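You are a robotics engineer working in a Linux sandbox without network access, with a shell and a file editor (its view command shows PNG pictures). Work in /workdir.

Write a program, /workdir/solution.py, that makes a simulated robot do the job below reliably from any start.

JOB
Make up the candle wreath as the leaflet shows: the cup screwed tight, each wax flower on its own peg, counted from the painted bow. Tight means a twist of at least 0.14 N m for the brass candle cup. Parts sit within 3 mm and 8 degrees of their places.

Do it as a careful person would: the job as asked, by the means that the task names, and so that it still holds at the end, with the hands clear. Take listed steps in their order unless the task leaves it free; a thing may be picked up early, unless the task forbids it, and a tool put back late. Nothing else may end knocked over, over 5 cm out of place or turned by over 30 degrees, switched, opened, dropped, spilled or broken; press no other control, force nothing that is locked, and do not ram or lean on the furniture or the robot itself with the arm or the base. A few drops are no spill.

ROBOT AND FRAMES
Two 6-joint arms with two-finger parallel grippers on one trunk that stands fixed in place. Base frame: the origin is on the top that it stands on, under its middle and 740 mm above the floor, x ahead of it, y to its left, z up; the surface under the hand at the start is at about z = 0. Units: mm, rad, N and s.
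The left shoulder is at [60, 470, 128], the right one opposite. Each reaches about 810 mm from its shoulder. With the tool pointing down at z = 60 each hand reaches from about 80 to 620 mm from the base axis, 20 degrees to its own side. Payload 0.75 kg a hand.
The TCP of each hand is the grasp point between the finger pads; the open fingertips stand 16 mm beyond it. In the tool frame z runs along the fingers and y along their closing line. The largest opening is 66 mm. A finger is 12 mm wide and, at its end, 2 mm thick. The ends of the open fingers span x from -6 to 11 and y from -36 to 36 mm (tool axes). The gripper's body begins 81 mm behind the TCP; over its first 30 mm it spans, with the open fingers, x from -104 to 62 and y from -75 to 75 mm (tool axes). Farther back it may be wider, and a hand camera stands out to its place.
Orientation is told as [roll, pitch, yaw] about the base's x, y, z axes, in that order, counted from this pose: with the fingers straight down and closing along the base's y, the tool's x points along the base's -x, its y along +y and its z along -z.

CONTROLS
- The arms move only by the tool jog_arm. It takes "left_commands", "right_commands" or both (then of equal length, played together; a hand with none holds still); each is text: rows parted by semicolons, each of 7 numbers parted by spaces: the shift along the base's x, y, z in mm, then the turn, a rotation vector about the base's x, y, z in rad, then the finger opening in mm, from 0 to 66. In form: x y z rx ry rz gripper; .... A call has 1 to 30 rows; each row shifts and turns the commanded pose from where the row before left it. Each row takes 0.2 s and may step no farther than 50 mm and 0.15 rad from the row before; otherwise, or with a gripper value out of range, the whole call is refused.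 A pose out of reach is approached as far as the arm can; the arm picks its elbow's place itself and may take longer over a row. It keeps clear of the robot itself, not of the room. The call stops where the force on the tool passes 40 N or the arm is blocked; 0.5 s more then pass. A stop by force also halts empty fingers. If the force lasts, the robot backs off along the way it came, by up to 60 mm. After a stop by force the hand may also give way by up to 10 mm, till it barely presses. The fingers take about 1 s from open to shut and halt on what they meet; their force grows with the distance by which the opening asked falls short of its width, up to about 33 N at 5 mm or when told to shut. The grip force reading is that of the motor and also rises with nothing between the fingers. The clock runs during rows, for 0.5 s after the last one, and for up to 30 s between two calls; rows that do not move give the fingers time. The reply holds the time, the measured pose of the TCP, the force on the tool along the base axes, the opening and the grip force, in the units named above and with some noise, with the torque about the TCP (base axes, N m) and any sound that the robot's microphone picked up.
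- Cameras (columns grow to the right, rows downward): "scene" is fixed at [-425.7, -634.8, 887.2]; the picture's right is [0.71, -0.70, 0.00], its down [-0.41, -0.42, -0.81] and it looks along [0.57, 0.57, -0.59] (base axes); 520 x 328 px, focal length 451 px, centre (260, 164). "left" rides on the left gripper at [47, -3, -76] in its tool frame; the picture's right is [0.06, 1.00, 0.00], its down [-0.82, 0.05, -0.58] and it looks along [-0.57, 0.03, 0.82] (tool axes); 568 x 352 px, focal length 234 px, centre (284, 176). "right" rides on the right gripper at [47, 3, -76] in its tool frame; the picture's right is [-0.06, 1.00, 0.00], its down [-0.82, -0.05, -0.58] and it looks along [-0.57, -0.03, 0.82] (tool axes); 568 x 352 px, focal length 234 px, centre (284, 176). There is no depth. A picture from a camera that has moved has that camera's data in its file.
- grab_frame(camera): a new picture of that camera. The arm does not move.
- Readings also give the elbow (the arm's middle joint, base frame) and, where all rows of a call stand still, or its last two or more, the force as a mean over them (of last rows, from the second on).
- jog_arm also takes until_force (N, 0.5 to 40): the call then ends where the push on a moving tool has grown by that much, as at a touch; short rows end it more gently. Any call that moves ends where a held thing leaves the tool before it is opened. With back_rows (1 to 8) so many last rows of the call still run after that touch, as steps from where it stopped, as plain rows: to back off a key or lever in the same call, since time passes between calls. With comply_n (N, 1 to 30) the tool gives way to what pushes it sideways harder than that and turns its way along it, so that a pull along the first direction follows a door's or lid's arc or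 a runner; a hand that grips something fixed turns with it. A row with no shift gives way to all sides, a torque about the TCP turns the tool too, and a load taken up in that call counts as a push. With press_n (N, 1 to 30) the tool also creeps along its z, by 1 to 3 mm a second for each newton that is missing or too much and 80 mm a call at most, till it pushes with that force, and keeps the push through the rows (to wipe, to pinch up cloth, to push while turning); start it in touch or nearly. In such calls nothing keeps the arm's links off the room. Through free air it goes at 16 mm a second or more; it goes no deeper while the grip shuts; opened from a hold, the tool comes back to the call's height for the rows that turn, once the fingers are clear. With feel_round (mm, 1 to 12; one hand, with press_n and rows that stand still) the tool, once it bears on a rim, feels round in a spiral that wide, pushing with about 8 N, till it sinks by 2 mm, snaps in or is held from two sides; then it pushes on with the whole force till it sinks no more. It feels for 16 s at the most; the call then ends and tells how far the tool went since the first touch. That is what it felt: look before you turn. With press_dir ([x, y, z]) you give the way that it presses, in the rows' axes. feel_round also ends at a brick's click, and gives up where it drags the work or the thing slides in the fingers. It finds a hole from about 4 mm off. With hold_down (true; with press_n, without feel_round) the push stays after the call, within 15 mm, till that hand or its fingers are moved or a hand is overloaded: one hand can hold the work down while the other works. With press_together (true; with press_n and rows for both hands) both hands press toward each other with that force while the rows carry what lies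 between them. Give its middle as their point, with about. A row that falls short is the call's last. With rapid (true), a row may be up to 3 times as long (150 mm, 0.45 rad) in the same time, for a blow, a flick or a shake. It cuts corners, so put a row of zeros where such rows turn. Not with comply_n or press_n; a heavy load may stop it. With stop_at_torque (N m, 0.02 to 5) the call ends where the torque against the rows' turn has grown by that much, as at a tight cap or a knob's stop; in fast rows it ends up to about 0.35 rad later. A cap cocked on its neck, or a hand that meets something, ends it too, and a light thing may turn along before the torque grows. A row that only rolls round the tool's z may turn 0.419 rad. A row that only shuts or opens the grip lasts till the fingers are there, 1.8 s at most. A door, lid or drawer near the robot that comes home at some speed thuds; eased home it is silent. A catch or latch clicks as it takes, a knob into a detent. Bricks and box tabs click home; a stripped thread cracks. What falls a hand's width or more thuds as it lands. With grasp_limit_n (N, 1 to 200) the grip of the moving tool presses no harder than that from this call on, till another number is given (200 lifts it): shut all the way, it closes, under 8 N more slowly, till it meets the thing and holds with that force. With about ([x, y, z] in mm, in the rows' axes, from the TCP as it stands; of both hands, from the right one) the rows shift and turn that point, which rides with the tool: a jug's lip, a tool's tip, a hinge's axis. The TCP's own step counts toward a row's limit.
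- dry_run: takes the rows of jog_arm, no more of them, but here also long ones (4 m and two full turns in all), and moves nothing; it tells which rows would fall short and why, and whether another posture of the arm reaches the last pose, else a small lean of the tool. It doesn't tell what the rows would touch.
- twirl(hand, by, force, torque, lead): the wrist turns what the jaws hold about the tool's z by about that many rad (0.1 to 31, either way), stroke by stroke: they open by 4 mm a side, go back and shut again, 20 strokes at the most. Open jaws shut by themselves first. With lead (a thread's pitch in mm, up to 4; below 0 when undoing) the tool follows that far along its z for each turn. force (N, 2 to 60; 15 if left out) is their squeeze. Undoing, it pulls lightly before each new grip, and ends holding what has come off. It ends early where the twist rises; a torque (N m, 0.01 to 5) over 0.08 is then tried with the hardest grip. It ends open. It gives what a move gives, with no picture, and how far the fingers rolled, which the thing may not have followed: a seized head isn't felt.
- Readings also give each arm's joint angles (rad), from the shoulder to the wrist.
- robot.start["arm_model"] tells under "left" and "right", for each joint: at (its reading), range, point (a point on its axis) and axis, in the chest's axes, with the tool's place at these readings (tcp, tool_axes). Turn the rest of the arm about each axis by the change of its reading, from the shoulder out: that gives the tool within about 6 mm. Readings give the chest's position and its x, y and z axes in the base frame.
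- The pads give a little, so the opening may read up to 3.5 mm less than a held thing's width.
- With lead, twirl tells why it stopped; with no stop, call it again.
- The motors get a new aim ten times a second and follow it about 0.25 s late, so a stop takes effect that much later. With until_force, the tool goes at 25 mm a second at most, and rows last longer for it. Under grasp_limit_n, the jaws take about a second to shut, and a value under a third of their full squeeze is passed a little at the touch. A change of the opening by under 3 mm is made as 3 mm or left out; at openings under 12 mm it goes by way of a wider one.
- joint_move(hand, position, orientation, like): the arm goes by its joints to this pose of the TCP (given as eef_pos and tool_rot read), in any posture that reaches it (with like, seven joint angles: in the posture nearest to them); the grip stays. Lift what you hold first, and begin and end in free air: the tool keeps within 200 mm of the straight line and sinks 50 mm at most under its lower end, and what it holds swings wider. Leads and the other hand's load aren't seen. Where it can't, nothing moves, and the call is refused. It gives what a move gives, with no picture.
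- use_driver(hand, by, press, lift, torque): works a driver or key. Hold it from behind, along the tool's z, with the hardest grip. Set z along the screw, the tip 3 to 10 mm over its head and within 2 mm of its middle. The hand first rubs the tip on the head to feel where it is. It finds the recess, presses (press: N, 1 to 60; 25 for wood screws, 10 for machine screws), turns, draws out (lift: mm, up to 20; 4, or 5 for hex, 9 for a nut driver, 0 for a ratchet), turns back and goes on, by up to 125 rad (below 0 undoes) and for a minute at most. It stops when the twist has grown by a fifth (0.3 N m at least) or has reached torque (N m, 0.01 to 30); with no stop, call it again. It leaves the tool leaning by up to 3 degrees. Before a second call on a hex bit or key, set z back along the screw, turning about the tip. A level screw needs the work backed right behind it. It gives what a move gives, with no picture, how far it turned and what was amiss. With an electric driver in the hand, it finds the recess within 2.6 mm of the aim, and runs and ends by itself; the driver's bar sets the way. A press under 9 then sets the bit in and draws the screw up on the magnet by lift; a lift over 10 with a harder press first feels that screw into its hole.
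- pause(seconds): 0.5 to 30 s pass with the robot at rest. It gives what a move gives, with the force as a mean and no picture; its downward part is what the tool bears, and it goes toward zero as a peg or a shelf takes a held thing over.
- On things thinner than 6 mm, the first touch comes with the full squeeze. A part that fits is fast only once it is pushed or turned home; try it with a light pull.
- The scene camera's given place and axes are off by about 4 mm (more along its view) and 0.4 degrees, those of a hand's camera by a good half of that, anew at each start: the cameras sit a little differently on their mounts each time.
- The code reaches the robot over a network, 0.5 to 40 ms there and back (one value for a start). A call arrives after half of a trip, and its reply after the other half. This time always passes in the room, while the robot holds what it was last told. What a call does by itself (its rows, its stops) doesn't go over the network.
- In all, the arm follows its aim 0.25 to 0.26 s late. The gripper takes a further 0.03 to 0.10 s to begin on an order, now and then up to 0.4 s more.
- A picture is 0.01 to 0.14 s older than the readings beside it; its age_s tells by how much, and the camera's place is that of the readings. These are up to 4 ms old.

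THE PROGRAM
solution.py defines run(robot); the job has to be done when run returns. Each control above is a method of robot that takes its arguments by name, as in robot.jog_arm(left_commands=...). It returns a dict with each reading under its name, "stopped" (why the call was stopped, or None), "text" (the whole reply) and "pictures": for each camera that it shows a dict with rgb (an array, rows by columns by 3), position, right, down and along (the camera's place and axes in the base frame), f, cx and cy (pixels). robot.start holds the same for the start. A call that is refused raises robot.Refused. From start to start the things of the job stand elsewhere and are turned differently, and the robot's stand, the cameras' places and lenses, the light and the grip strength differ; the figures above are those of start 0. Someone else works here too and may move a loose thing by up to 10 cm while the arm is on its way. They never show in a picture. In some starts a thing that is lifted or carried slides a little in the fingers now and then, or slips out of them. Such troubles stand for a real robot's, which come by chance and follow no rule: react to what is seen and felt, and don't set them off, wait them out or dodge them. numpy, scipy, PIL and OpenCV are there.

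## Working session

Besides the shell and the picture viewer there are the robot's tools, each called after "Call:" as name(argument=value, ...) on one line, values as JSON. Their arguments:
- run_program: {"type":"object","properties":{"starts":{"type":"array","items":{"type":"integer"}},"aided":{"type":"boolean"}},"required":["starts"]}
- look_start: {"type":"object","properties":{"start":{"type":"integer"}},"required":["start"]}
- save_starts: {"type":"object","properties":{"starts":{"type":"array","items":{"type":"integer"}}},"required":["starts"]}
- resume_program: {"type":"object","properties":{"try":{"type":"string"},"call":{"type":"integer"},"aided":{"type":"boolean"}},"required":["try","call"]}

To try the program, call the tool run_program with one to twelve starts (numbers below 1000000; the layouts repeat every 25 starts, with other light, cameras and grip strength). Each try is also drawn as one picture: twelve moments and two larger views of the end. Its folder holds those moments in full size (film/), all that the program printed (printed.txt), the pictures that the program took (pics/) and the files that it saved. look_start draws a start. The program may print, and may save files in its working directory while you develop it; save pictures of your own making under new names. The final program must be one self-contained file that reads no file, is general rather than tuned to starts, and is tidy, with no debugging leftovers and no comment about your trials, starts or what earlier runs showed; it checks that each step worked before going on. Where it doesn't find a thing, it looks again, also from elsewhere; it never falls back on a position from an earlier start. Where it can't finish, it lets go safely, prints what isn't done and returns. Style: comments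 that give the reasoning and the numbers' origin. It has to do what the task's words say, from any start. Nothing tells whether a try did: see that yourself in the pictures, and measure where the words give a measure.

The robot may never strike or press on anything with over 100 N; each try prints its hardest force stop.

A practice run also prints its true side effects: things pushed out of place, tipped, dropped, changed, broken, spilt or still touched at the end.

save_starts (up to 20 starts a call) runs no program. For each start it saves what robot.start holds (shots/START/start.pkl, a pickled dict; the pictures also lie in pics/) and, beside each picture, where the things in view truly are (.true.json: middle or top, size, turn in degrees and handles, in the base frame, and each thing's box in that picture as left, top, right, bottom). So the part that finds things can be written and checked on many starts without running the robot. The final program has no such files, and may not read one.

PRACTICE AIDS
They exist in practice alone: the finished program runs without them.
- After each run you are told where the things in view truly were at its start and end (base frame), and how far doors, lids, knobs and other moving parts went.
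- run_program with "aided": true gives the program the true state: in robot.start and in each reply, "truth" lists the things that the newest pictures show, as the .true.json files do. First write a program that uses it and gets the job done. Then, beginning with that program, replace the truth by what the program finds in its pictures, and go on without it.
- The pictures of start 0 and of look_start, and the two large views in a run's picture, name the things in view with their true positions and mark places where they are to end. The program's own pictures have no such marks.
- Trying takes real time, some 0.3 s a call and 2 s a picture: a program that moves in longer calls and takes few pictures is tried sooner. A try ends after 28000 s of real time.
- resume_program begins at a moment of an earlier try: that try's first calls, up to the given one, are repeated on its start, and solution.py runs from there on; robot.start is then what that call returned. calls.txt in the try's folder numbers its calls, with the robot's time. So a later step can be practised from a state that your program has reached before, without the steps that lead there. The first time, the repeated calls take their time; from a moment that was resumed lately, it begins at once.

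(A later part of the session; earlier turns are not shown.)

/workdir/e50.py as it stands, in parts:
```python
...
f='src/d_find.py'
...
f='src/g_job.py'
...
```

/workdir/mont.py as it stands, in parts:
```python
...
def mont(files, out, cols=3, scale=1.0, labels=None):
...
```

```bash
cd /workdir; cat src/f_plan.py src/g_job.py
```

```text
# ------------------------------------------------------------------ planning

LEANS = (0.0, 0.15, -0.15, 0.3, -0.3, 0.45, -0.45)  # a leaning hand reaches farther, and past the leaflet
LOOK_RISE = 58.0  # from this far above a place the fingertips and load clear a rose even if the arm sags
STROKE = 2.6  # the wrist rolls from this far back to this far forward
HOPELESS = 20.0  # the cost of a stance that leaves no room at all
# The ways across, in order of preference: (rise, least and greatest distance from the shoulder).
DETOURS = ((0, 0, 900), (0, 300, 900), (0, 0, 480), (50, 300, 420), (100, 330, 360), (160, 360, 360))


def route(room, arm, goal):
    """Poses that take the hand's shape to the goal: up, across and down, drawn in or raised if need be."""
    start, end = arm.polar(arm.pose), arm.polar(goal)
    posts, shape = room.posts(), arm.shape
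    floor = max(room.cruise - (shape @ pose[2, :3]).min() for pose in (arm.pose, goal))
    most, best = -np.inf, None
    for rise, inner, outer in DETOURS:
        corners = []
        for corner, order in ((start, 1), (end, -1)):
            raised = np.r_[corner[:2], max(corner[2], floor), corner[3:]]
            drawn = np.r_[corner[0], np.clip(corner[1], inner, outer), raised[2] + rise, corner[3:]]
            corners += [raised, drawn][::order]
        room_left = min([min(room.clearance(arm.points(pose, shape), posts), (1.3 - arm.strain(pose)) * 100)
                         for pose in arm.path(corners)], default=np.inf)
        if room_left > most + 3:
            most, best = room_left, corners
        if room_left > 10:
            break
    # A load is carried gently, at 70 mm a second: one that slips out at speed tumbles as it lands.
    return arm.path([start, *best, end], 14.0 if arm.load else 38.0)


def stance(room, arm, foot, kind, lean, thing):
    """The yaw at which this arm best takes up or sets down a part at `foot`, which is that of `thing`,
    a loose part or a seat. Returns its cost and the yaw. Turning and leaning cost little, a strained
    posture up to 4, and less than 8 mm of room round the hand rapidly more."""
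    shape, posts = hand_points(kind.opening if isinstance(thing, Part) else kind.release), room.posts(thing)
    posts = posts[np.hypot(*(posts[:, :2] - foot[:2]).T) - posts[:, 2] < 260]  # the hand can't meet the others
    yaws = sorted(np.linspace(-2.7, 2.7, 55), key=lambda yaw: abs(yaw - room.swing))
    if thing is CUP_SEAT:  # upright, and wound back for the first stroke
        yaws = [STROKE] if lean == 0 else []
    if thing is CANDLE_SEAT and lean > 0:  # the candle's foot would hide the ring from the camera
        yaws = []
    best = (np.inf, 0.0)
    for yaw in yaws:
        cost = 0.2 * abs(yaw - room.swing) + 8 * lean**2
        if cost >= best[0]:
            break
        pose = tool_pose(foot + UP * kind.grip, arm.heading(foot) + yaw, lean)
        looks = [arm.lookout(pose, foot, rise, row) for rise, row in ((LOOK_RISE, 35), (90, 85))]  # on the way there
        strain = max(arm.strain(pose), arm.strain(looks[0]) - 0.3)
        cost += 4 * strain**2
        if strain < 1 and cost < best[0]:
            room_left = min(room.clearance(arm.points(each, shape), posts) for each in [pose] + looks)
            best = min(best, (cost + max(0.0, 8 - room_left) ** 2 / 4, arm.heading(foot) + yaw))
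    return best


def free_spot(room, kind, users):
    """The bare place on the table that suits these (arm, lean) best, 35 mm or more from anything."""
    posts = room.posts()
    spots = [np.array([x, y, 0.0]) for x in range(100, 520, 25) for y in range(-350, 375, 25)]
    # Asked 60 mm under the table's top, the clearance is the distance as seen from above.
    spots = [spot for spot in spots if room.clearance(spot[None] - UP * 60, posts) > kind.radius + 35]
    spots.sort(key=lambda spot: sum((flat(spot - arm.link.shoulder) - 400) ** 2 for arm, _ in users))  # mid-reach
    return min(spots[:24:2], key=lambda spot: sum(
        stance(room, arm, spot, kind, lean, Part(kind, spot))[0] for arm, lean in users))


# ------------------------------------------------------------------ looking

class Lookout:
    """Keeps the room's map and the arms' calibration up to date, and takes the hands about."""

    SPOTS = np.array([(x, y, 0.0) for x in range(0, 620, 40) for y in range(-400, 680, 40)])  # all that the arms reach

    def __init__(self, robot):
        self.robot = robot
        self.calibration = Calibration()
        self.arms = [Arm(robot, hand, self.calibration) for hand in HANDS]
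        self.room = Room()

    def look(self, arm):
        return arm.view(self.robot.grab_frame(camera=arm.hand)["pictures"][arm.hand])

    def travel(self, arm, goal):
        """Only one arm is out at a time, so the two can't meet."""
        for other in self.arms:
            if other is not arm:
                self.park(other)
        if arm.parked:
            arm.anchor()
        arm.parked = False
        arm.follow(route(self.room, arm, goal))

    def park(self, arm):
        """In front of its own shoulder, over all that stands on the table."""
        if not arm.parked:
            arm.follow(route(self.room, arm, tool_pose([300, 440 * arm.side, 260], 0)))
            arm.parked = True

    def looker(self, point):
        """The arm that best looks at a point; one that is out already or empty is preferred."""
        arm = min(self.arms, key=lambda arm: flat(point - arm.link.shoulder) + 100 * arm.parked + 150 * bool(arm.load))
        arm.opening = 0.0 if arm.load else OPEN
        return arm

    # ---- the board

    def glance(self):
        """Finds the leaflet and the board roughly with the scene camera, past the parked arms.
        They are looked for wherever they can stand in front of both arms."""
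        for arm in self.arms:
            self.park(arm)
        picture = self.robot.grab_frame(camera="scene")["pictures"]["scene"]
        view = View(picture, camera_pose(picture))
        if self.room.leaflet is None:
            self.room.leaflet = find_leaflet([view], (500, 100, 0), (160, 320, 0.2))
        self.room.board = level_pose(*find_board(view, self.room, (300, 100, 0), (300, 400, np.pi))[0], BOARD_TOP)
        return view

    def poses_over(self, arm, point, leans, distances):
        """Safe poses that have this point in the middle of the picture, or in the strip over a load."""
        posts, ray = self.room.posts(), arm.sight(55) * 1.3 if arm.load else np.array([0, 0, 1])
        for yaw, lean, distance in itertools.product(np.linspace(-2.6, 2.6, 9), leans, distances):
            pose = tool_pose([0, 0, 0], arm.heading(point) + yaw, lean + 0.3 * bool(arm.load))
            pose = shifted(pose, point - carry(pose @ arm.mount, ray * distance))
            # Before calibration the hand may be 20 mm lower than it is read, and 30 mm aside.
            pose = shifted(pose, UP * max(0, self.room.cruise + 19 - carry(pose, arm.shape)[:, 2].min()))
            pose = arm.within_reach(pose, 575)
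            if arm.strain(pose) < 0.7 and self.room.clearance(arm.points(pose, arm.shape), posts) > 30:
                yield pose

    def board_poses(self, arm, leans, distances):
        """Poses over the board, each with the view that it would give and the pegs in that."""
        view, pegs = arm.blank(), carry(self.room.board, PEGS + PEG_MIDDLE)
        for pose in self.poses_over(arm, self.room.board[:3, 3], leans, distances):
            view.pose, view.joints = pose @ arm.mount, arm.link.joints(pose) - arm.zeros
            numbers = np.flatnonzero(view.sample(view.free, pegs) > 0.9)
            if len(numbers) > (3 if arm.load else 5):
                yield pose, view, numbers

    def calibration_poses(self, arm):
        """The five poses from which the pegs tell most about this arm, in the order of the wrist's roll."""
        options = [(pose, self.calibration.information(arm, view, numbers))
                   for pose, view, numbers in self.board_poses(arm, (-0.6, -0.3, 0, 0.3), (210, 280, 360))]
        known, chosen = np.linalg.inv(self.calibration.spread), []
        while options and len(chosen) < 5:
            pose, information = options.pop(np.argmax([np.linalg.slogdet(known + more)[1] for _, more in options]))
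            known = known + information
            chosen.append(pose)
        return sorted(chosen, key=lambda pose: arm.polar(pose)[3])

    def learn(self, arm, view):
        """Improves the calibration from the pegs in this view. True if they fitted."""
        # 48 mm allow for the uncalibrated hand; less than half a peg's pitch of yaw keeps the count right.
        place = find_board(view, self.room, self.calibration.place, (48, 48, 0.1))[0]
        learnt = self.calibration.learn(arm, view, *find_pegs(view, carry(level_pose(*place, BOARD_TOP), PEGS), 18))
        self.room.board = level_pose(*self.calibration.place, BOARD_TOP)
        return learnt

    def calibrate(self, arm, excused):
        """Takes five views of the board and returns them. All but `excused` have to agree;
        one that shows too few pegs agrees if the garland does."""
        views, odd = [], []
        for pose in self.calibration_poses(arm):
            self.travel(arm, pose)
            views.append(self.look(arm))
            if not self.learn(arm, views[-1]):
                odd.append(views[-1])
        for view in views:
            view.pose = arm.camera(view.joints, self.calibration.state)
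        fits = [find_board(view, self.room, self.calibration.place, (24, 24, 0)) for view in odd]
        wrong = sum(agreement < 0.5 or flat(place - self.calibration.place) > 7 for place, agreement, _ in fits)
        if len(odd) > 1 + excused or wrong > excused:
            raise Setback("the views of the board don't agree")
        return views

    def prepare(self):
        """Calibrates the arms and maps the table. Both arms are measured against the one board,
        so if that is moved meanwhile, all is done anew."""
        for attempt in range(6):
            with suppress(Setback):
                self.calibration.begin(np.zeros(3))  # what an earlier attempt learnt isn't trusted
                overview = self.glance()
                self.calibration.begin(place_of(self.room.board))
                views = [view for arm in self.arms for view in self.calibrate(arm, attempt // 2)]
                # The scene camera's slanting sight alone places the leaflet only to some 20 mm.
                self.room.leaflet = find_leaflet([overview] + views, place_of(self.room.leaflet), (48, 48, 0.1))
                self.search(views)
                for part in self.room.loose:
                    self.room.widen(part.foot, 150)  # the kit is laid out with that much room
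                return
        raise Setback("the board's pegs don't show well enough")

    def review(self, swing=0.0):
        """Finds the board anew, within 120 mm or else with the scene camera, and returns a view of it.
        Only the bow tells one peg from the next, so a view without the bow doesn't count."""
        room = self.room
        for attempt in range(8):
            middle = room.board[:3, 3]
            arm = self.looker(middle)
            # A steep view of many pegs and the bow is best; each further attempt looks from another side.
            yaw = arm.polar(arm.pose)[3] + swing + min(attempt, 1)
            options = [(len(numbers) + 4 * view.share(carry(room.board, BOW)) - view.slant(middle)
                        - (0.3 + attempt + swing) * abs(wrap(arm.polar(pose)[3] - yaw)), pose)
                       for pose, view, numbers in self.board_poses(arm, (-0.45, -0.3, 0), (290,))]
            if options:
                self.travel(arm, max(options, key=lambda option: option[0])[1])
                view = self.look(arm)
                place, agreement, share = find_board(view, room, place_of(room.board), (120, 120, np.pi))
                if agreement > 0.5 and share > 0.35:
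                    bow = view.sample(view.bow() * view.free, carry(level_pose(*place, BOARD_TOP), BOW)).mean() > 0.45
                    room.board = level_pose(*place[:2], place[2] if bow else place_of(room.board)[2], BOARD_TOP)
                    if bow and share > (0.5 if arm.load else 0.9 - 0.05 * attempt):
                        self.notice(view)
                        return view
                    continue
            self.glance()
        raise Setback("the board isn't to be found")

    # ---- the loose parts

    def notice(self, view):
        """Brings the map of the loose parts up to date from a view. Closer views count for more."""
        room, free, seen = self.room, view.free, []
        middle = room.board[:3, 3]
        fitted = [view.shape(seat.kind.outline + room.foot(seat), 3) for seat in room.fitted]
        unhidden = free * ~np.any(fitted + [leaflet_shape(view, room)], axis=0)
        table, unclaimed = ~view.shape(carry(room.board, circle(BOARD_RADIUS - 2))), unhidden.copy()
        for kind in KINDS:
            view.free = unclaimed * table
            feet = [foot for foot in find_parts(view, kind, 0.0) if room.on_table(foot)]
            view.free = unclaimed
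            if room.missing(kind) and room.handled or any(p.kind is kind and p.foot[2] > 0 for p in room.loose):
                feet += [foot for foot in find_parts(view, kind, BOARD_TOP) if flat(foot - middle) < BOARD_RADIUS - 5]
            for foot in feet:
                refuted = any(part.kind is kind and flat(part.foot - foot) < 25 for part in room.refuted)
                if view.scale(foot) > 0.9 or not refuted:  # only a close look overrules a close look
                    seen.append(self.enter(kind, foot, view.scale(foot)))
                    view.hide(kind.outline + foot, 0)
        view.free = unhidden
        for part in room.loose:
            if part not in seen and view.plain(part.foot, 0.75) and view.share(part.kind.outline + part.foot) > 0.9:
                part.credit -= view.scale(part.foot)
        # Nothing lies under the board, and nothing floats at its height beside it.
        room.loose = [part for part in room.loose
                      if part.credit > 0 and (part.foot[2] > 0) == (flat(part.foot - middle) < BOARD_RADIUS)]
        view.free = free

    def enter(self, kind, foot, weight):
        """Two parts can't stand within 35 mm of each other, so that is the same one."""
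        part = next((part for part in self.room.loose if part.kind is kind and flat(part.foot - foot) < 35), None)
        if part is None:
            part = Part(kind, foot, 0.0)
            self.room.loose.append(part)
        if weight > 0.7 * part.credit or flat(part.foot - foot) > 12:  # a better view, or it has moved
            part.foot = foot
        part.credit = min(1.2, part.credit + weight)  # so that one close view can still remove it
        self.room.widen(foot, 85)  # enough for the hand's narrow side
        return part

    def shown(self, view):
        """Which spots of the table a view shows well enough to find any part there."""
        free = view.free * ~leaflet_shape(view, self.room)
        parts = self.SPOTS[:, None] + np.r_[circle(25, 0, 4), circle(20, 50, 4)]
        return view.plain(self.SPOTS, 0.7) & (view.sample(free, parts).min(1) > 0.9)

    def table_poses(self, arm):
        """Safe poses high over the table, each with its arm and the spots that it would show."""
        view, posts, shape = arm.blank(), self.room.posts(), hand_points(OPEN)
        for heading, radius, z, yaw in itertools.product(
                np.arange(-1.5, 1.0, 0.35) * arm.side, (230, 330, 430), (250, 310), np.linspace(-2.4, 2.4, 7)):
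            pose = arm.pose_at([heading, radius, z, yaw, -0.3])
            if arm.strain(pose) < 0.9 and self.room.clearance(arm.points(pose, shape), posts) > 25:
                view.pose = pose @ arm.mount
                yield arm, pose, self.shown(view)

    def search(self, views=(), near=None):
        """Looks over the table till no part is missing, each time from where most of it is still unseen.
        A place where something has just happened is looked at first, and from two sides."""
        unseen = np.ones(len(self.SPOTS))
        if near is not None:
            unseen += 50 * (np.linalg.norm(self.SPOTS - near, axis=1) < 110)  # things are moved by up to 100 mm
        for view in views:
            self.notice(view)
            unseen[self.shown(view)] *= 0.15  # not 0, for a part can be overlooked
        options = [option for arm in self.arms if not arm.load for option in self.table_poses(arm)]
        for count in range(16):
            if not any(map(self.room.missing, KINDS)) and (near is None or count > 1):
                break
            arm, pose, shown = options.pop(np.argmax([unseen @ shown / (1 + arm.parked) for arm, _, shown in options]))
            arm.opening = OPEN
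            self.travel(arm, pose)
            self.notice(self.look(arm))
            unseen[shown] *= 0.15
```

```bash
cd /workdir; cat src/h_work.py
```

```text
# ------------------------------------------------------------------ the job

class Job(Lookout):
    THREAD = 8 * np.pi  # the cup goes home in four turns of 1 mm
    TWIST = 0.22  # the 0.14 N m that are asked, and twice the 0.04 N m by which the torque's reading scatters
    PUSH = 6  # N on the cup, so that the board's friction on the table keeps it from turning along

    def __init__(self, robot):
        super().__init__(robot)
        self.users = list(itertools.product(self.arms, LEANS))  # the ways to hold a part: (arm, lean)
        self.tight = False
        self.wound = 0.0  # how far the cup has been turned on its thread
        self.idling = []  # the wrist's torque while the cup ran freely
        self.setbacks = dict.fromkeys(SEATS, 0)
        self.failed = []  # the (seat, user) with which a part couldn't be taken up
        self.scene = None  # where a part was last reached for, or lost

    # ---- taking up

    def straddle(self, arm, kind, foot, yaw, lean, rise):
        """Brings the open fingers down on either side of a part."""
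        grasp = tool_pose(foot + UP * kind.grip, yaw, lean)
        arm.move_over(grasp, rise)
        if arm.lower(grasp, 1.2) > 6:  # the table may be met that much early; a part's top is higher
            raise Setback(f"the fingers met something on their way down to the {kind.name}")

    def shut(self, arm, kind):
        arm.grip(0)
        if not arm.holds(kind):
            arm.grip(kind.opening)
            raise Setback(f"the fingers didn't close on the {kind.name}")

    def approach(self, arm, part, lean):
        """Brings the open fingers round a loose part. Returns the last view from above, its foot and the yaw."""
        room, kind = self.room, part.kind
        arm.opening = kind.opening
        # The first look is from a height that is safe whatever has been moved, the second from close by.
        for rise, row in ((room.cruise + 16 - kind.grip, 85), (LOOK_RISE + 4 * (kind is CANDLE), 65)):
            before = part.foot
            cost, yaw = stance(room, arm, before, kind, lean, part)
            if cost > HOPELESS:
                raise Setback(f"there is no room round the {kind.name}")
            grasp = tool_pose(before + UP * kind.grip, yaw, lean)
            self.travel(arm, arm.lookout(grasp, before + UP * kind.face, rise, row))
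            above = self.look(arm)
            self.notice(above)
            foot, agreement = measure_part(above, kind, part.foot)
            if agreement < 0.5:
                room.refuted.append(part)
                room.forget(part)
            if agreement < 0.5 or flat(part.foot - before) > 15:  # farther off, the stance may no longer fit
                raise Setback(f"the {kind.name} isn't where it was")
        self.straddle(arm, kind, foot, yaw, lean, rise)
        return above, foot, yaw

    def pick(self, arm, part, lean, seat):
        """Takes a part and measures where it sits in the fingers. The arm's height may be a few mm out,
        so that is measured first; then one slanting sight tells where the fingers have pushed the part."""
        kind = part.kind
        above, foot, yaw = self.approach(arm, part, lean)
        seen, agreement = measure_in_depth(above, self.look(arm), kind, foot)
        if agreement < 0.45:
            raise Setback(f"the {kind.name} isn't between the fingers")
        height = foot[2] + 0.6 * (seen[2] - foot[2])  # the sights are little surer than the arm
        arm.lower(tool_pose(np.r_[seen[:2], height + kind.grip], yaw, lean), 3.0)
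        self.shut(arm, kind)
        held = self.look(arm)
        arm.load = Load(seat, lean, held, np.r_[measure_part(held, kind, seen)[0][:2], height])
        self.room.forget(part)
        self.room.handled = True

    def placing_costs(self, seat):
        """For each user the cost of setting the part down, and the cost from which on it is better
        handed over by way of the table: a second grasp is worth avoiding, but not at any price."""
        foot = self.room.foot(seat)
        costs = {(arm, lean): stance(self.room, arm, foot, seat.kind, lean, seat)[0] for arm, lean in self.users}
        return costs, min(costs.values()) + 3

    def fetch(self, seat):
        """Takes up a part for this seat, in the way that best suits both its place and the seat."""
        room, kind = self.room, seat.kind
        if not any(part.kind is kind for part in room.loose):
            self.search()
        parts = sorted((part for part in room.loose if part.kind is kind), key=lambda part: -part.credit)
        if not parts:
            raise Setback(f"no {kind.name} is in sight")
        placing, relay = self.placing_costs(seat)
        plans = [(stance(room, arm, part.foot, kind, lean, part)[0] + min(placing[arm, lean], relay)
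                  + 2 * self.failed.count((seat, (arm, lean))), part, arm, lean)
                 for part in parts[:room.wanted(kind)] for arm, lean in self.users]
        cost, part, arm, lean = min(plans, key=lambda plan: plan[0])
        self.scene = part.foot
        if cost > HOPELESS:
            raise Setback(f"no hand can take the {kind.name} to its seat")
        self.failed.append((seat, (arm, lean)))  # it stays on that list if a setback cuts this short
        self.pick(arm, part, lean, seat)
        self.failed.pop()

    # ---- setting down

    def bring(self, arm, foot, thing, rise):
        """Takes the load over a place so that the camera sees that past it, near the picture's top.
        Returns the view and the yaw."""
        load = arm.load
        cost, yaw = stance(self.room, arm, foot, load.kind, load.planned, thing)
        if cost > HOPELESS:
            raise Setback(f"there is no room to set the {load.kind.name} down")
        target, row = foot, 35
        if thing in (RING_SEAT, CANDLE_SEAT):  # the whole of the cup's mouth has to show
            target, row = self.room.board[:3, 3] + UP * CUP.height, 50
        self.travel(arm, arm.lookout(load.tool_pose(foot, yaw), target, rise, row))
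        return self.look(arm), yaw

    def check_load(self, arm, view):
        """One picture can't tell which way a load has slid, so it is then put aside and taken up anew.
        The garland behind it can fake a slide, so that is believed three times at most."""
        load, free = arm.load, view.free
        foot, view.free = carry(view.tool, load.foot), view.past_fingers
        seen, agreement = measure_part(view, load.kind, foot)
        view.free = free
        if (flat(seen - foot) > 3.5 or agreement < 0.35) and self.setbacks[load.seat] < 3:
            load.tries = 0
            raise Setback(f"the {load.kind.name} has slid in the fingers")

    def sight_seat(self, arm, seat, rise):
        """Measures the seat past the load, from the posture in which that will go down.
        Returns its place, the hand's yaw, and the way from there to where the garland suggests it."""
        room = self.room
        for _ in range(3):
            before = room.foot(seat)
            view, yaw = self.bring(arm, before, seat, rise)
            self.check_load(arm, view)
            place, agreement, _ = find_board(view, room, place_of(room.board), (24, 24, 0))  # half a peg's pitch
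            board = level_pose(*place, BOARD_TOP)
            foot = find_seat(view, board, seat) if agreement > 0.4 else None
            if foot is None:
                break
            room.board = shifted(room.board, foot - before)
            if flat(foot - before) < 6:  # farther off, it is measured again from right over it
                return foot, yaw, carry(board, seat.place) - foot
        raise Setback("the board isn't where it was")

    def set_down(self, arm, foot, yaw, rise, entry):
        """Lowers the load onto a place until it bears. Returns how high its foot is over the place."""
        goal, point = arm.load.tool_pose(foot, yaw), arm.load.foot
        arm.move_over(goal, rise)
        arm.lower(goal, entry + 1, point)  # from there on a correction would drag the work
        arm.bear(3)
        if 2.5 < -arm.miss(goal, point)[2] < entry + 2:  # a part that is a little aside sticks on the chamfer
            arm.bear(8)
        if not arm.holds(arm.load.kind):
            raise Setback(f"the {arm.load.kind.name} has slipped out")
        return -arm.miss(goal, point)[2]

    def seek_cup(self, arm, foot, yaw, lead, height):
        """While the candle is through the ring (23.5 mm up) but on the cup's rim (11.5 mm up), it hops round,
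        first along `lead`, and low enough to take the ring along. Dragged over the rim, it would tip in the
        fingers and jam in the ring. Returns its height."""
        for radius in (3.2, 5.5):  # the chamfers catch it from about 2.5 mm
            for offset in sorted(circle(radius, 0, 7), key=lambda offset: -offset @ lead):
                if CANDLE_SEAT.slack < height < 19:
                    height = self.set_down(arm, foot + offset, yaw, 18, 12.5)
        return height

    def place(self, arm, seat):
        """Where the part bears on a rim instead of going in, it is lifted and tried again, then 2 mm to each side."""
        rise = 45 if seat is CUP_SEAT else LOOK_RISE + 4  # no flowers stand in the cup's way yet
        for offset in [np.zeros(3)] * 2 + ([] if seat is CANDLE_SEAT else list(circle(2.0, 0, 3))):
            foot, yaw, lead = self.sight_seat(arm, seat, rise)
            height = self.set_down(arm, foot + offset, yaw, rise, seat.entry)
            if seat is CANDLE_SEAT:
                height = self.seek_cup(arm, foot, yaw, lead, height)
            if height < -8:  # deeper than the arm's error can explain
                raise Setback("the board isn't where it was")
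            if height < seat.slack:
                break
        else:
            arm.load.tries = 0
            raise Setback(f"the {seat.kind.name} didn't go down onto its seat")
        self.room.fitted.append(seat)
        if seat is CUP_SEAT:
            arm.load, self.wound = None, 0.0
            self.screw(arm, holding=True)
        else:
            arm.let_go(seat.kind.release)

    def put_aside(self, arm, taker):
        """Stands the load on a bare place, where `taker` (arm, lean) can take it up."""
        kind = arm.load.kind
        part = Part(kind, free_spot(self.room, kind, [(arm, arm.load.planned), taker]))
        view, yaw = self.bring(arm, part.foot, part, self.room.cruise)
        self.notice(view)
        if self.room.clearance(part.foot[None], self.room.posts()) < kind.radius + 20:
            raise Setback("the bare place has been taken")
        self.set_down(arm, part.foot, yaw, 50, 0)
        arm.let_go(kind.release)
        self.room.loose.append(part)

    def deliver(self, arm):
        """Takes the load to its seat, or else to where it can be taken there from."""
        load = arm.load
        placing, relay = self.placing_costs(load.seat)
        self.scene = None
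        if load.tries and placing[arm, load.planned] <= relay:
            load.tries -= 1
            self.place(arm, load.seat)
            self.inspect()
        else:
            self.put_aside(arm, min(placing, key=placing.get))

    # ---- screwing

    def regrip(self, arm, roll):
        """Lets go of the cup, winds the wrist back to `roll` over it, and takes it again where it now stands."""
        foot = self.room.board[:3, 3] + UP * CUP_SEAT.place[2] * max(0.0, 1 - self.wound / self.THREAD)
        yaw = arm.heading(foot) - roll
        grasp = tool_pose(foot + UP * CUP.grip, yaw)
        arm.grip(OPEN)
        if flat(arm.pose[:3, 3] - foot) < 15:
            arm.move(shifted(arm.pose, UP * 30))  # the fingertips then clear the cup's rim by 12 mm
        else:
            self.travel(arm, shifted(grasp, UP * 30))
        arm.move_over(grasp, 30)
        seen, strength = measure_part(self.look(arm), CUP, foot)
        if strength < 0.9:
            raise Setback("the cup isn't where it was")
        self.room.board = shifted(self.room.board, seen - foot)
        self.straddle(arm, CUP, seen, yaw, 0, 30)
        self.shut(arm, CUP)

    def stroke(self, arm):
        """Turns the cup on as far as the wrist goes. True if it meets resistance before that."""
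        while (left := STROKE - arm.joints[5]) > 0.1:
            step = 0.145 if self.wound < self.THREAD - np.pi else 0.06  # the stop comes late, so slowly at the end
            before = arm.joints[5]
            try:
                arm.jog([arm.roll(step)] * min(18, round(left / step)),
                        press_n=self.PUSH, press_dir=[0, 0, -1], stop_at_torque=0.08)  # twice the reading's scatter
                self.idling.append(arm.twist)
            except Setback:
                return True
            finally:
                self.wound += arm.joints[5] - before
        return False

    def tighten(self, arm):
        """Turns on in small steps until the twist beyond the joint's friction, as the mean
        of three readings in a row, is enough. True if it got there."""
        twists, friction = [], np.median(self.idling or [0.1])
        arm.press(self.PUSH, 6, hold_down=True)
        for _ in range(20):
            arm.press(self.PUSH, 4, arm.roll(0.025), hold_down=True)  # about 0.015 N m more each time
            twists.append(arm.twist - friction)
            if len(twists) > 2 and np.mean(twists[-3:]) > self.TWIST:
                return arm.pose[2, 3] > BOARD_TOP + 18  # fingertips that rub on the board would add to the twist
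        return False

    def screw(self, arm, holding):
        """Five strokes cover the thread. A cup that gets tight a turn early is cocked, not home."""
        for _ in range(8):
            if not holding:
                self.regrip(arm, -STROKE)
            resisted, holding = self.stroke(arm), False
            if resisted:
                self.regrip(arm, -1.0)  # a fresh grip, for the fingers creep down the cup while it turns
                self.tight = self.tighten(arm) and self.wound > self.THREAD - 2 * np.pi
                if self.tight:
                    arm.grip(OPEN)
                    return
        raise Setback("the cup doesn't get tight")

    # ---- checking and going on

    def sits(self, view, seat):
        """False if the view shows that this part isn't on its seat. From this far, 6.5 mm can be told."""
        room, foot = self.room, self.room.foot(seat)
        held_fast = self.tight if seat is CUP_SEAT else seat is RING_SEAT and CANDLE_SEAT in room.fitted
        if held_fast or view.share(seat.kind.outline + foot) < 0.8:
            return True
        seen, agreement = measure_part(view, seat.kind, foot)
        least = 1.15 if seat is RING_SEAT else 0.45  # the bare cup's rims pass for a faint ring
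        return agreement > least and flat(seen - foot) < 6.5

    def inspect(self):
        """Checks the fitted parts. One that views from two sides miss on its seat counts as loose again."""
        room = self.room
        doubted = room.fitted
        for swing in (0.0, 1.5):
            view = self.review(swing)
            doubted = [seat for seat in doubted if not self.sits(view, seat)]
            if not doubted:
                return
        room.fitted = [seat for seat in room.fitted if seat not in doubted]
        if RING_SEAT in doubted:  # it may still lie on the cup, where `notice` doesn't look
            foot, strength = fit_rims(view, RING, room.foot(RING_SEAT), 20.0)
            if strength > 1.15:
                room.loose.append(Part(RING, foot))
        self.notice(view)
        raise Setback("not on its seat: " + ", ".join(seat.name for seat in doubted))

    def recover(self):
        """After a setback: lets go of what isn't a load, and looks at what has become of things."""
        for arm in self.arms:
            if arm.load and not arm.holds(arm.load.kind):
                arm.load, self.scene = None, arm.pose[:3, 3] * [1, 1, 0]
            if arm.opening == 0 and not arm.load:
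                arm.let_go(arm.width + 12)
        self.inspect()
        if not any(arm.load for arm in self.arms):
            self.search(near=self.scene)
        self.scene = None

    def done(self, seat):
        return seat in self.room.fitted and (self.tight or seat is not CUP_SEAT)

    def next_seat(self):
        """The leaflet's order; of the flowers, those far from the arms first, while there is most room."""
        for stage in ([CUP_SEAT], PEG_SEATS, [RING_SEAT], [CANDLE_SEAT]):
            left = [seat for seat in stage if not self.done(seat)]
            if left:
                return max(left, key=lambda seat: (-self.setbacks[seat], min(
                    flat(self.room.foot(seat) - arm.link.shoulder) for arm in self.arms)))
        return None

    def work(self):
        self.prepare()
        troubled = False
        for _ in range(120):  # twelve parts take 24 steps, or twice that by way of the table
            holder = next((arm for arm in self.arms if arm.load), None)
            seat = holder.load.seat if holder else self.next_seat()
            if seat is None or self.setbacks[seat] > 7:  # by then each swing has been tried twice
                return
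            self.room.swing = (0.0, 0.0, 1.2, -1.2)[self.setbacks[seat] % 4]
            try:
                if troubled:
                    self.recover()
                elif holder:
                    self.deliver(holder)
                elif seat in self.room.fitted:  # the cup, not yet tight
                    placing, _ = self.placing_costs(seat)
                    self.screw(min(placing, key=placing.get)[0], holding=False)
                else:
                    self.fetch(seat)
                troubled = False
            except (Setback, self.robot.Refused) as setback:
                print(f"{seat.name}: {setback}")
                self.setbacks[seat] += 1
                troubled = True

    def finish(self):
        """Stands down whatever is still held, takes the hands away and tells what isn't done."""
        for arm in self.arms:
            for _ in range(3):
                with suppress(Setback, self.robot.Refused):
                    if arm.load and arm.holds(arm.load.kind):
                        self.put_aside(arm, (arm, arm.load.planned))
                    if arm.opening == 0:
                        arm.let_go(arm.width + 12)
                    self.park(arm)
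        undone = [seat.name for seat in SEATS if not self.done(seat)]
        print("Not done: " + "; ".join(undone) if undone else "The wreath is made up.")


def run(robot):
    job = Job(robot)
    try:
        job.work()
    except Exception as trouble:  # whatever it is, the hands still have to let go and clear the work
        print(f"Can't go on: {trouble}")
    job.finish()
```

```bash
cd /workdir; cat mont.py; python3 - <<'E'
import re,os
fs=sorted([f for f in os.listdir('runs/040_start416/pics') if f.endswith('.png')],key=lambda f:int(f.split('_')[0]))
print(len(fs)); print(' '.join(f[:-4] for f in fs))
E
grep -n "left the tool" runs/040_start416/calls.txt | cut -c1-200; head -5 runs/040_start416/calls.txt | cut -c1-200
```

```text
import cv2, numpy as np, sys
def mont(files, out, cols=3, scale=1.0, labels=None):
    ims=[]
    for i,f in enumerate(files):
        im=cv2.imread(f) if isinstance(f,str) else f.copy()
        if scale!=1: im=cv2.resize(im,None,fx=scale,fy=scale,interpolation=cv2.INTER_CUBIC)
        if labels: cv2.putText(im,str(labels[i]),(4,14),0,0.5,(0,0,255),1)
        ims.append(im)
    h=max(i.shape[0] for i in ims); w=max(i.shape[1] for i in ims)
    rows=(len(ims)+cols-1)//cols
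    M=np.zeros((rows*h,cols*w,3),np.uint8)
    for k,im in enumerate(ims):
        M[k//cols*h:k//cols*h+im.shape[0],k%cols*w:k%cols*w+im.shape[1]]=im
    cv2.imwrite(out,M)
169
000_scene 000_left 000_right 004_scene 009_left 011_left 014_left 017_left 019_left 026_right 028_right 031_right 033_right 036_right 038_right 043_left 048_right 051_right 072_right 075_right 079_right 100_right 120_right 140_right 159_right 181_right 203_right 208_left 210_left 223_left 225_left 227_left 242_left 244_left 246_left 269_left 271_left 275_left 277_left 280_left 283_left 285_left 287_left 292_right 294_right 296_right 298_right 304_left 306_left 308_left 310_left 312_left 315_left 317_left 334_left 336_left 339_left 354_left 359_right 361_right 378_right 380_right 382_right 402_right 404_right 406_right 421_right 423_right 425_right 443_right 445_right 447_right 466_right 468_right 470_right 487_right 492_left 494_left 509_left 511_left 513_left 532_left 534_left 536_left 553_left 555_left 557_left 576_left 578_left 580_left 583_left 585_left 587_left 589_left 591_left 606_left 608_left 611_left 624_left 635_left 640_right 646_left 656_left 661_right 667_left 678_left 683_right 689_left 709_right 711_right 726_right 728_right 732_right 745_right 747_right 750_right 752_right 756_left 758_left 760_left 763_left 765_left 767_left 771_right 774_right 776_right 778_right 780_right 792_right 794_right 797_right 812_right 828_right 841_right 856_right 873_left 878_right 897_right 899_right 915_right 917_right 919_right 932_right 944_right 959_right 972_right 991_left 997_right 1012_right 1014_right 1031_right 1033_right 1035_right 1051_right 1066_right 1081_right 1094_right 1114_left 1120_right 1137_right 1139_right 1156_right 1158_right 1160_right 1174_right 1190_right 1206_right 1223_right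 1238_right
1 3.3 s jog_arm
2 6.5 s jog_arm
3 6.5 s grab_frame
4 13.4 s joint_move
5 18.9 s jog_arm
```

View /workdir/runs/040_start416/film.png

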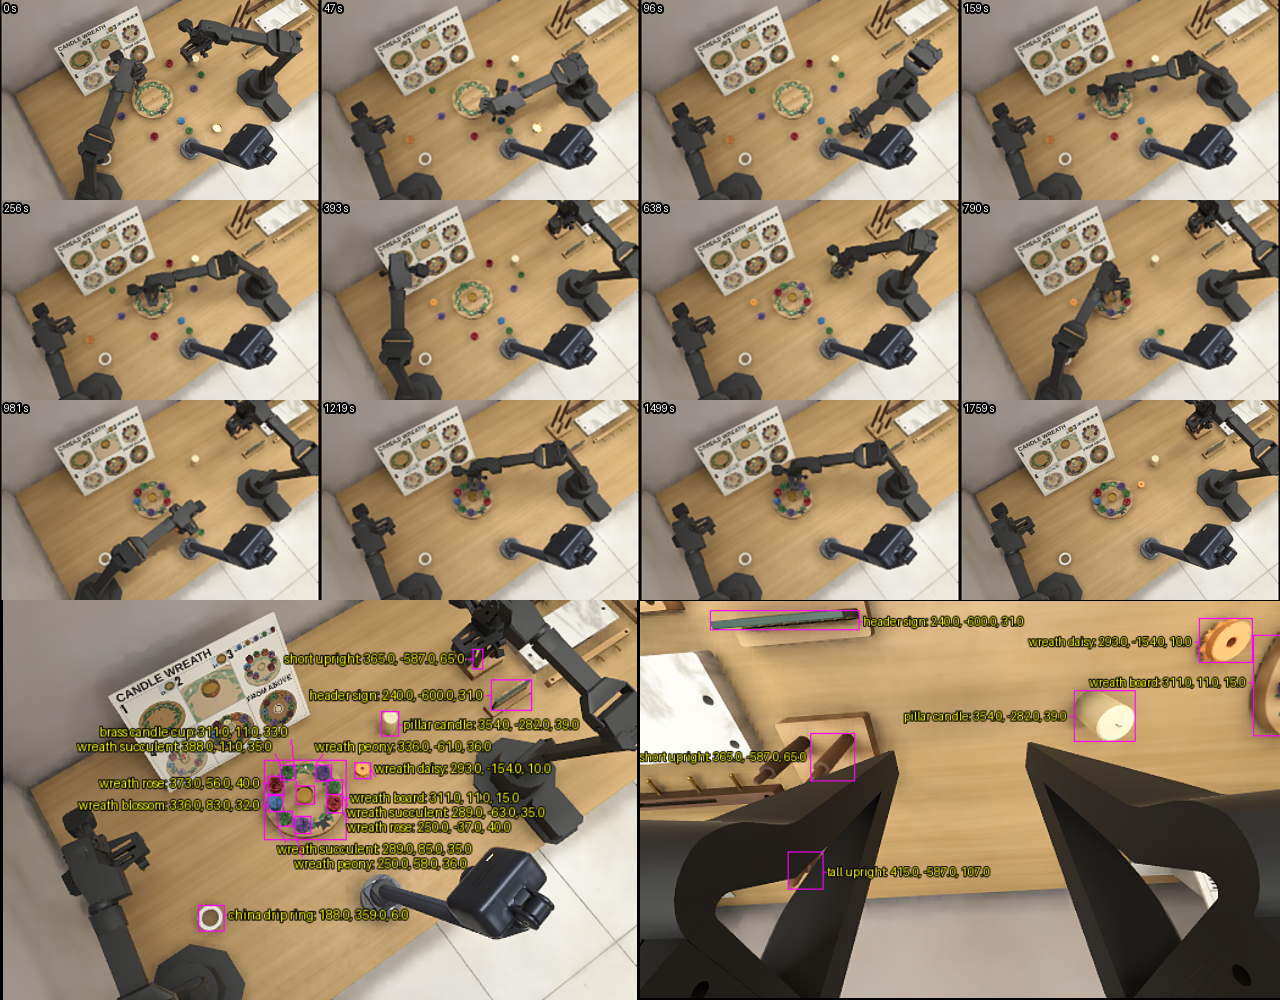

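```bash
cd /workdir; python3 - <<'E'
from mont import mont
p='runs/040_start416/pics/'
n=['208_left','210_left','223_left','225_left','227_left','242_left','244_left','246_left','269_left','271_left','275_left','277_left']
mont([p+x+'.png' for x in n],'v/a.png',3,0.75,labels=n)
E
```

```text
(no output)
```

View /workdir/v/a.png

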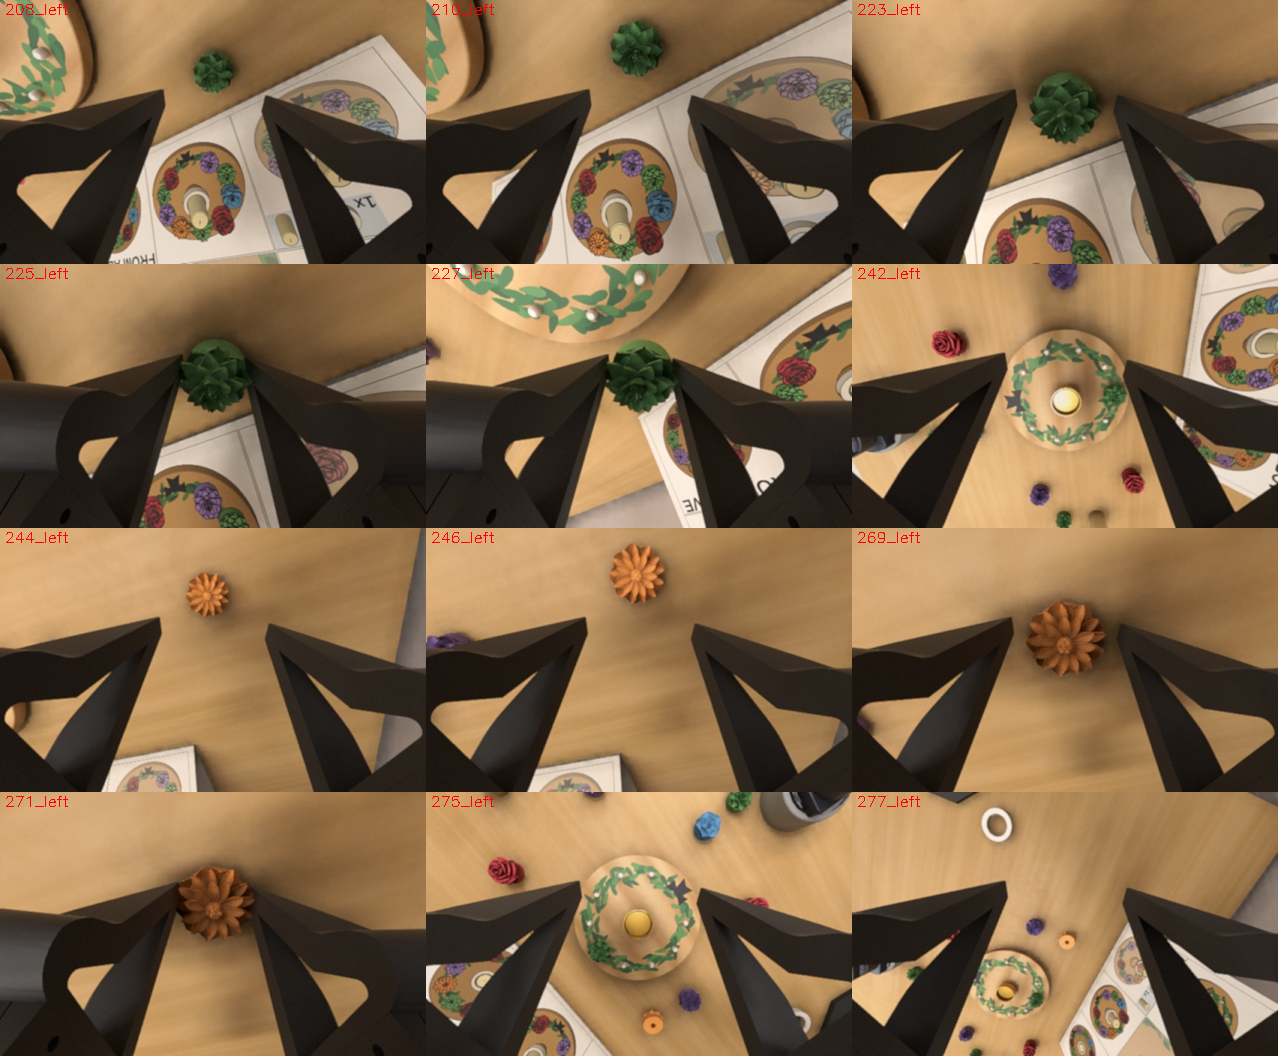

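```bash
cd /workdir; python3 - <<'E'
import re,os
fs=sorted([f for f in os.listdir('runs/040_start417/pics') if f.endswith('.png')],key=lambda f:int(f.split('_')[0]))
print(len(fs)); print(' '.join(f[:-4] for f in fs))
E
```

```text
131
000_scene 000_left 000_right 004_scene 009_left 011_left 014_left 017_left 019_left 026_right 028_right 031_right 034_right 036_right 039_right 044_left 048_left 051_left 053_left 056_left 061_right 064_right 066_right 083_right 085_right 089_right 110_right 127_right 145_right 163_right 182_right 210_right 215_left 217_left 219_left 221_left 223_left 226_left 228_left 246_left 248_left 250_left 265_left 267_left 269_left 288_left 290_left 294_left 314_left 318_right 320_right 340_right 342_right 345_right 360_right 364_left 366_left 382_left 384_left 386_left 409_left 413_right 415_right 432_right 434_right 437_right 452_right 455_right 457_right 472_right 474_right 476_right 496_right 500_left 502_left 526_left 528_left 530_left 550_left 552_left 554_left 569_left 571_left 575_left 592_left 596_right 598_right 617_right 619_right 622_right 635_right 637_right 639_right 641_right 643_right 645_right 648_right 650_right 652_right 654_right 656_right 658_right 660_right 662_right 664_right 666_right 668_right 670_right 674_left 676_left 703_left 705_left 708_left 716_left 724_left 732_left 740_left 752_right 757_left 776_left 778_left 796_left 798_left 800_left 816_left 820_right 822_right 834_right 837_right 840_right 854_right
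```

```bash
cd /workdir; python3 - <<'E'
from mont import mont
p='runs/040_start417/pics/'
n='210_right 215_left 217_left 219_left 221_left 223_left 635_right 637_right 639_right 641_right 643_right 645_right 648_right 650_right 652_right 654_right 656_right 658_right 660_right 662_right'.split()
mont([p+x+'.png' for x in n],'v/a.png',4,0.65,labels=n)
E
```

```text
(no output)
```

View /workdir/v/a.png

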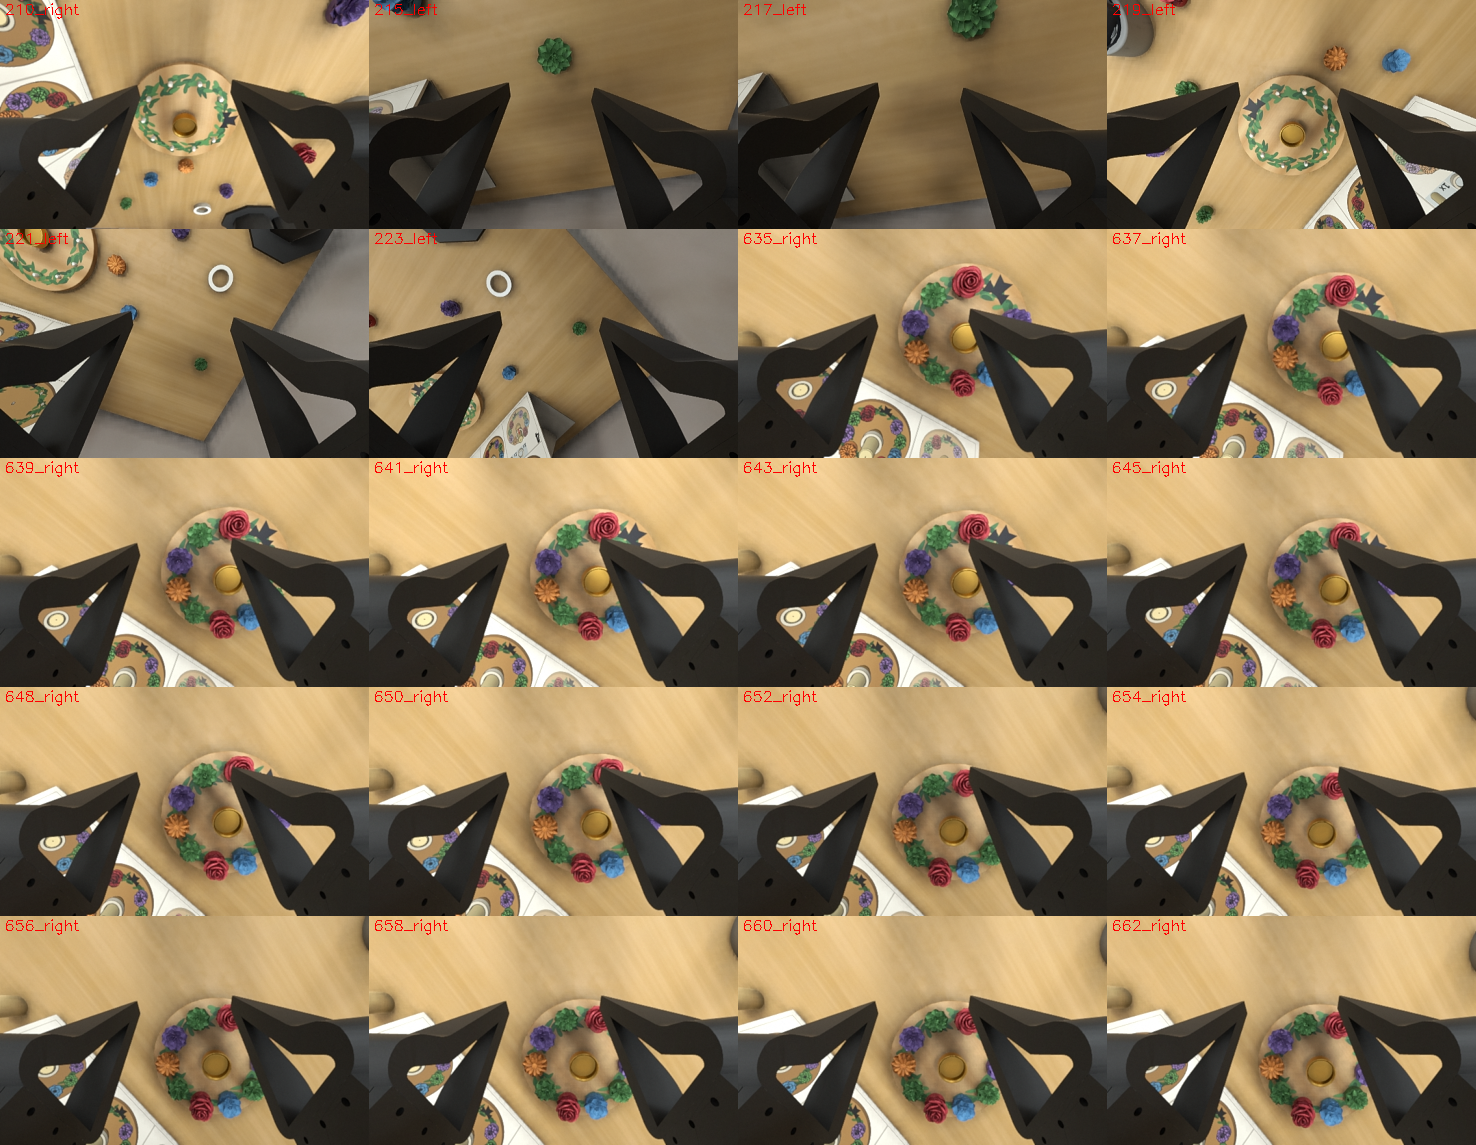

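```bash
cd /workdir; python3 - <<'E'
from mont import mont
p='runs/040_start417/pics/'
n='674_left 676_left 703_left 705_left 708_left 716_left 724_left 732_left 740_left 752_right 757_left 776_left 778_left 796_left 798_left 800_left'.split()
mont([p+x+'.png' for x in n],'v/a.png',4,0.65,labels=n)
E
sed -n '674,750p' runs/040_start417/calls.txt | awk '{printf "%s:%s:%s ", $1,$2,substr($4,1,4)}'
```

```text
674:941.3:jog_ 675:942.0:jog_ 676:942.7:jog_ 677:943.4:jog_ 678:944.1:jog_ 679:944.1:grab 680:944.9:jog_ 681:945.6:jog_ 682:946.4:jog_ 683:947.1:jog_ 684:947.8:jog_ 685:948.5:jog_ 686:949.2:jog_ 687:949.2:grab 688:950.0:jog_ 689:950.7:jog_ 690:951.4:jog_ 691:952.1:jog_ 692:952.8:jog_ 693:953.5:jog_ 694:960.1:jog_ 695:962.2:jog_ 696:963.0:join 697:964.7:jog_ 698:964.7:grab 699:968.8:jog_ 700:969.5:join 701:976.0:jog_ 702:978.7:jog_ 703:978.7:grab 704:980.1:jog_ 705:981.4:jog_ 706:982.7:jog_ 707:984.0:jog_ 708:985.3:jog_ 709:986.6:jog_ 710:987.9:jog_ 711:989.0:jog_ 712:990.0:jog_ 713:990.7:jog_ 714:991.4:jog_ 715:992.1:jog_ 716:992.8:jog_ 717:993.5:jog_ 718:994.2:jog_ 719:995.9:jog_ 720:997.7:jog_ 721:999.3:jog_ 722:999.3:grab 723:1000.7:jog_ 724:1000.7:grab 725:1001.9:jog_ 726:1003.2:jog_ 727:1004.5:jog_ 728:1005.8:jog_ 729:1007.1:jog_ 730:1008.4:jog_ 731:1009.7:jog_ 732:1011.1:jog_ 733:1012.4:jog_ 734:1013.7:jog_ 735:1015.0:jog_ 736:1015.9:jog_ 737:1016.6:jog_ 738:1017.3:jog_ 739:1018.0:jog_ 740:1018.8:jog_ 741:1018.8:grab 742:1020.3:jog_ 743:1020.3:grab 744:1026.5:jog_ 745:1026.5:grab 746:1027.7:jog_ 747:1029.0:jog_ 748:1030.3:jog_ 749:1031.6:jog_ 750:1032.9:jog_ 
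```

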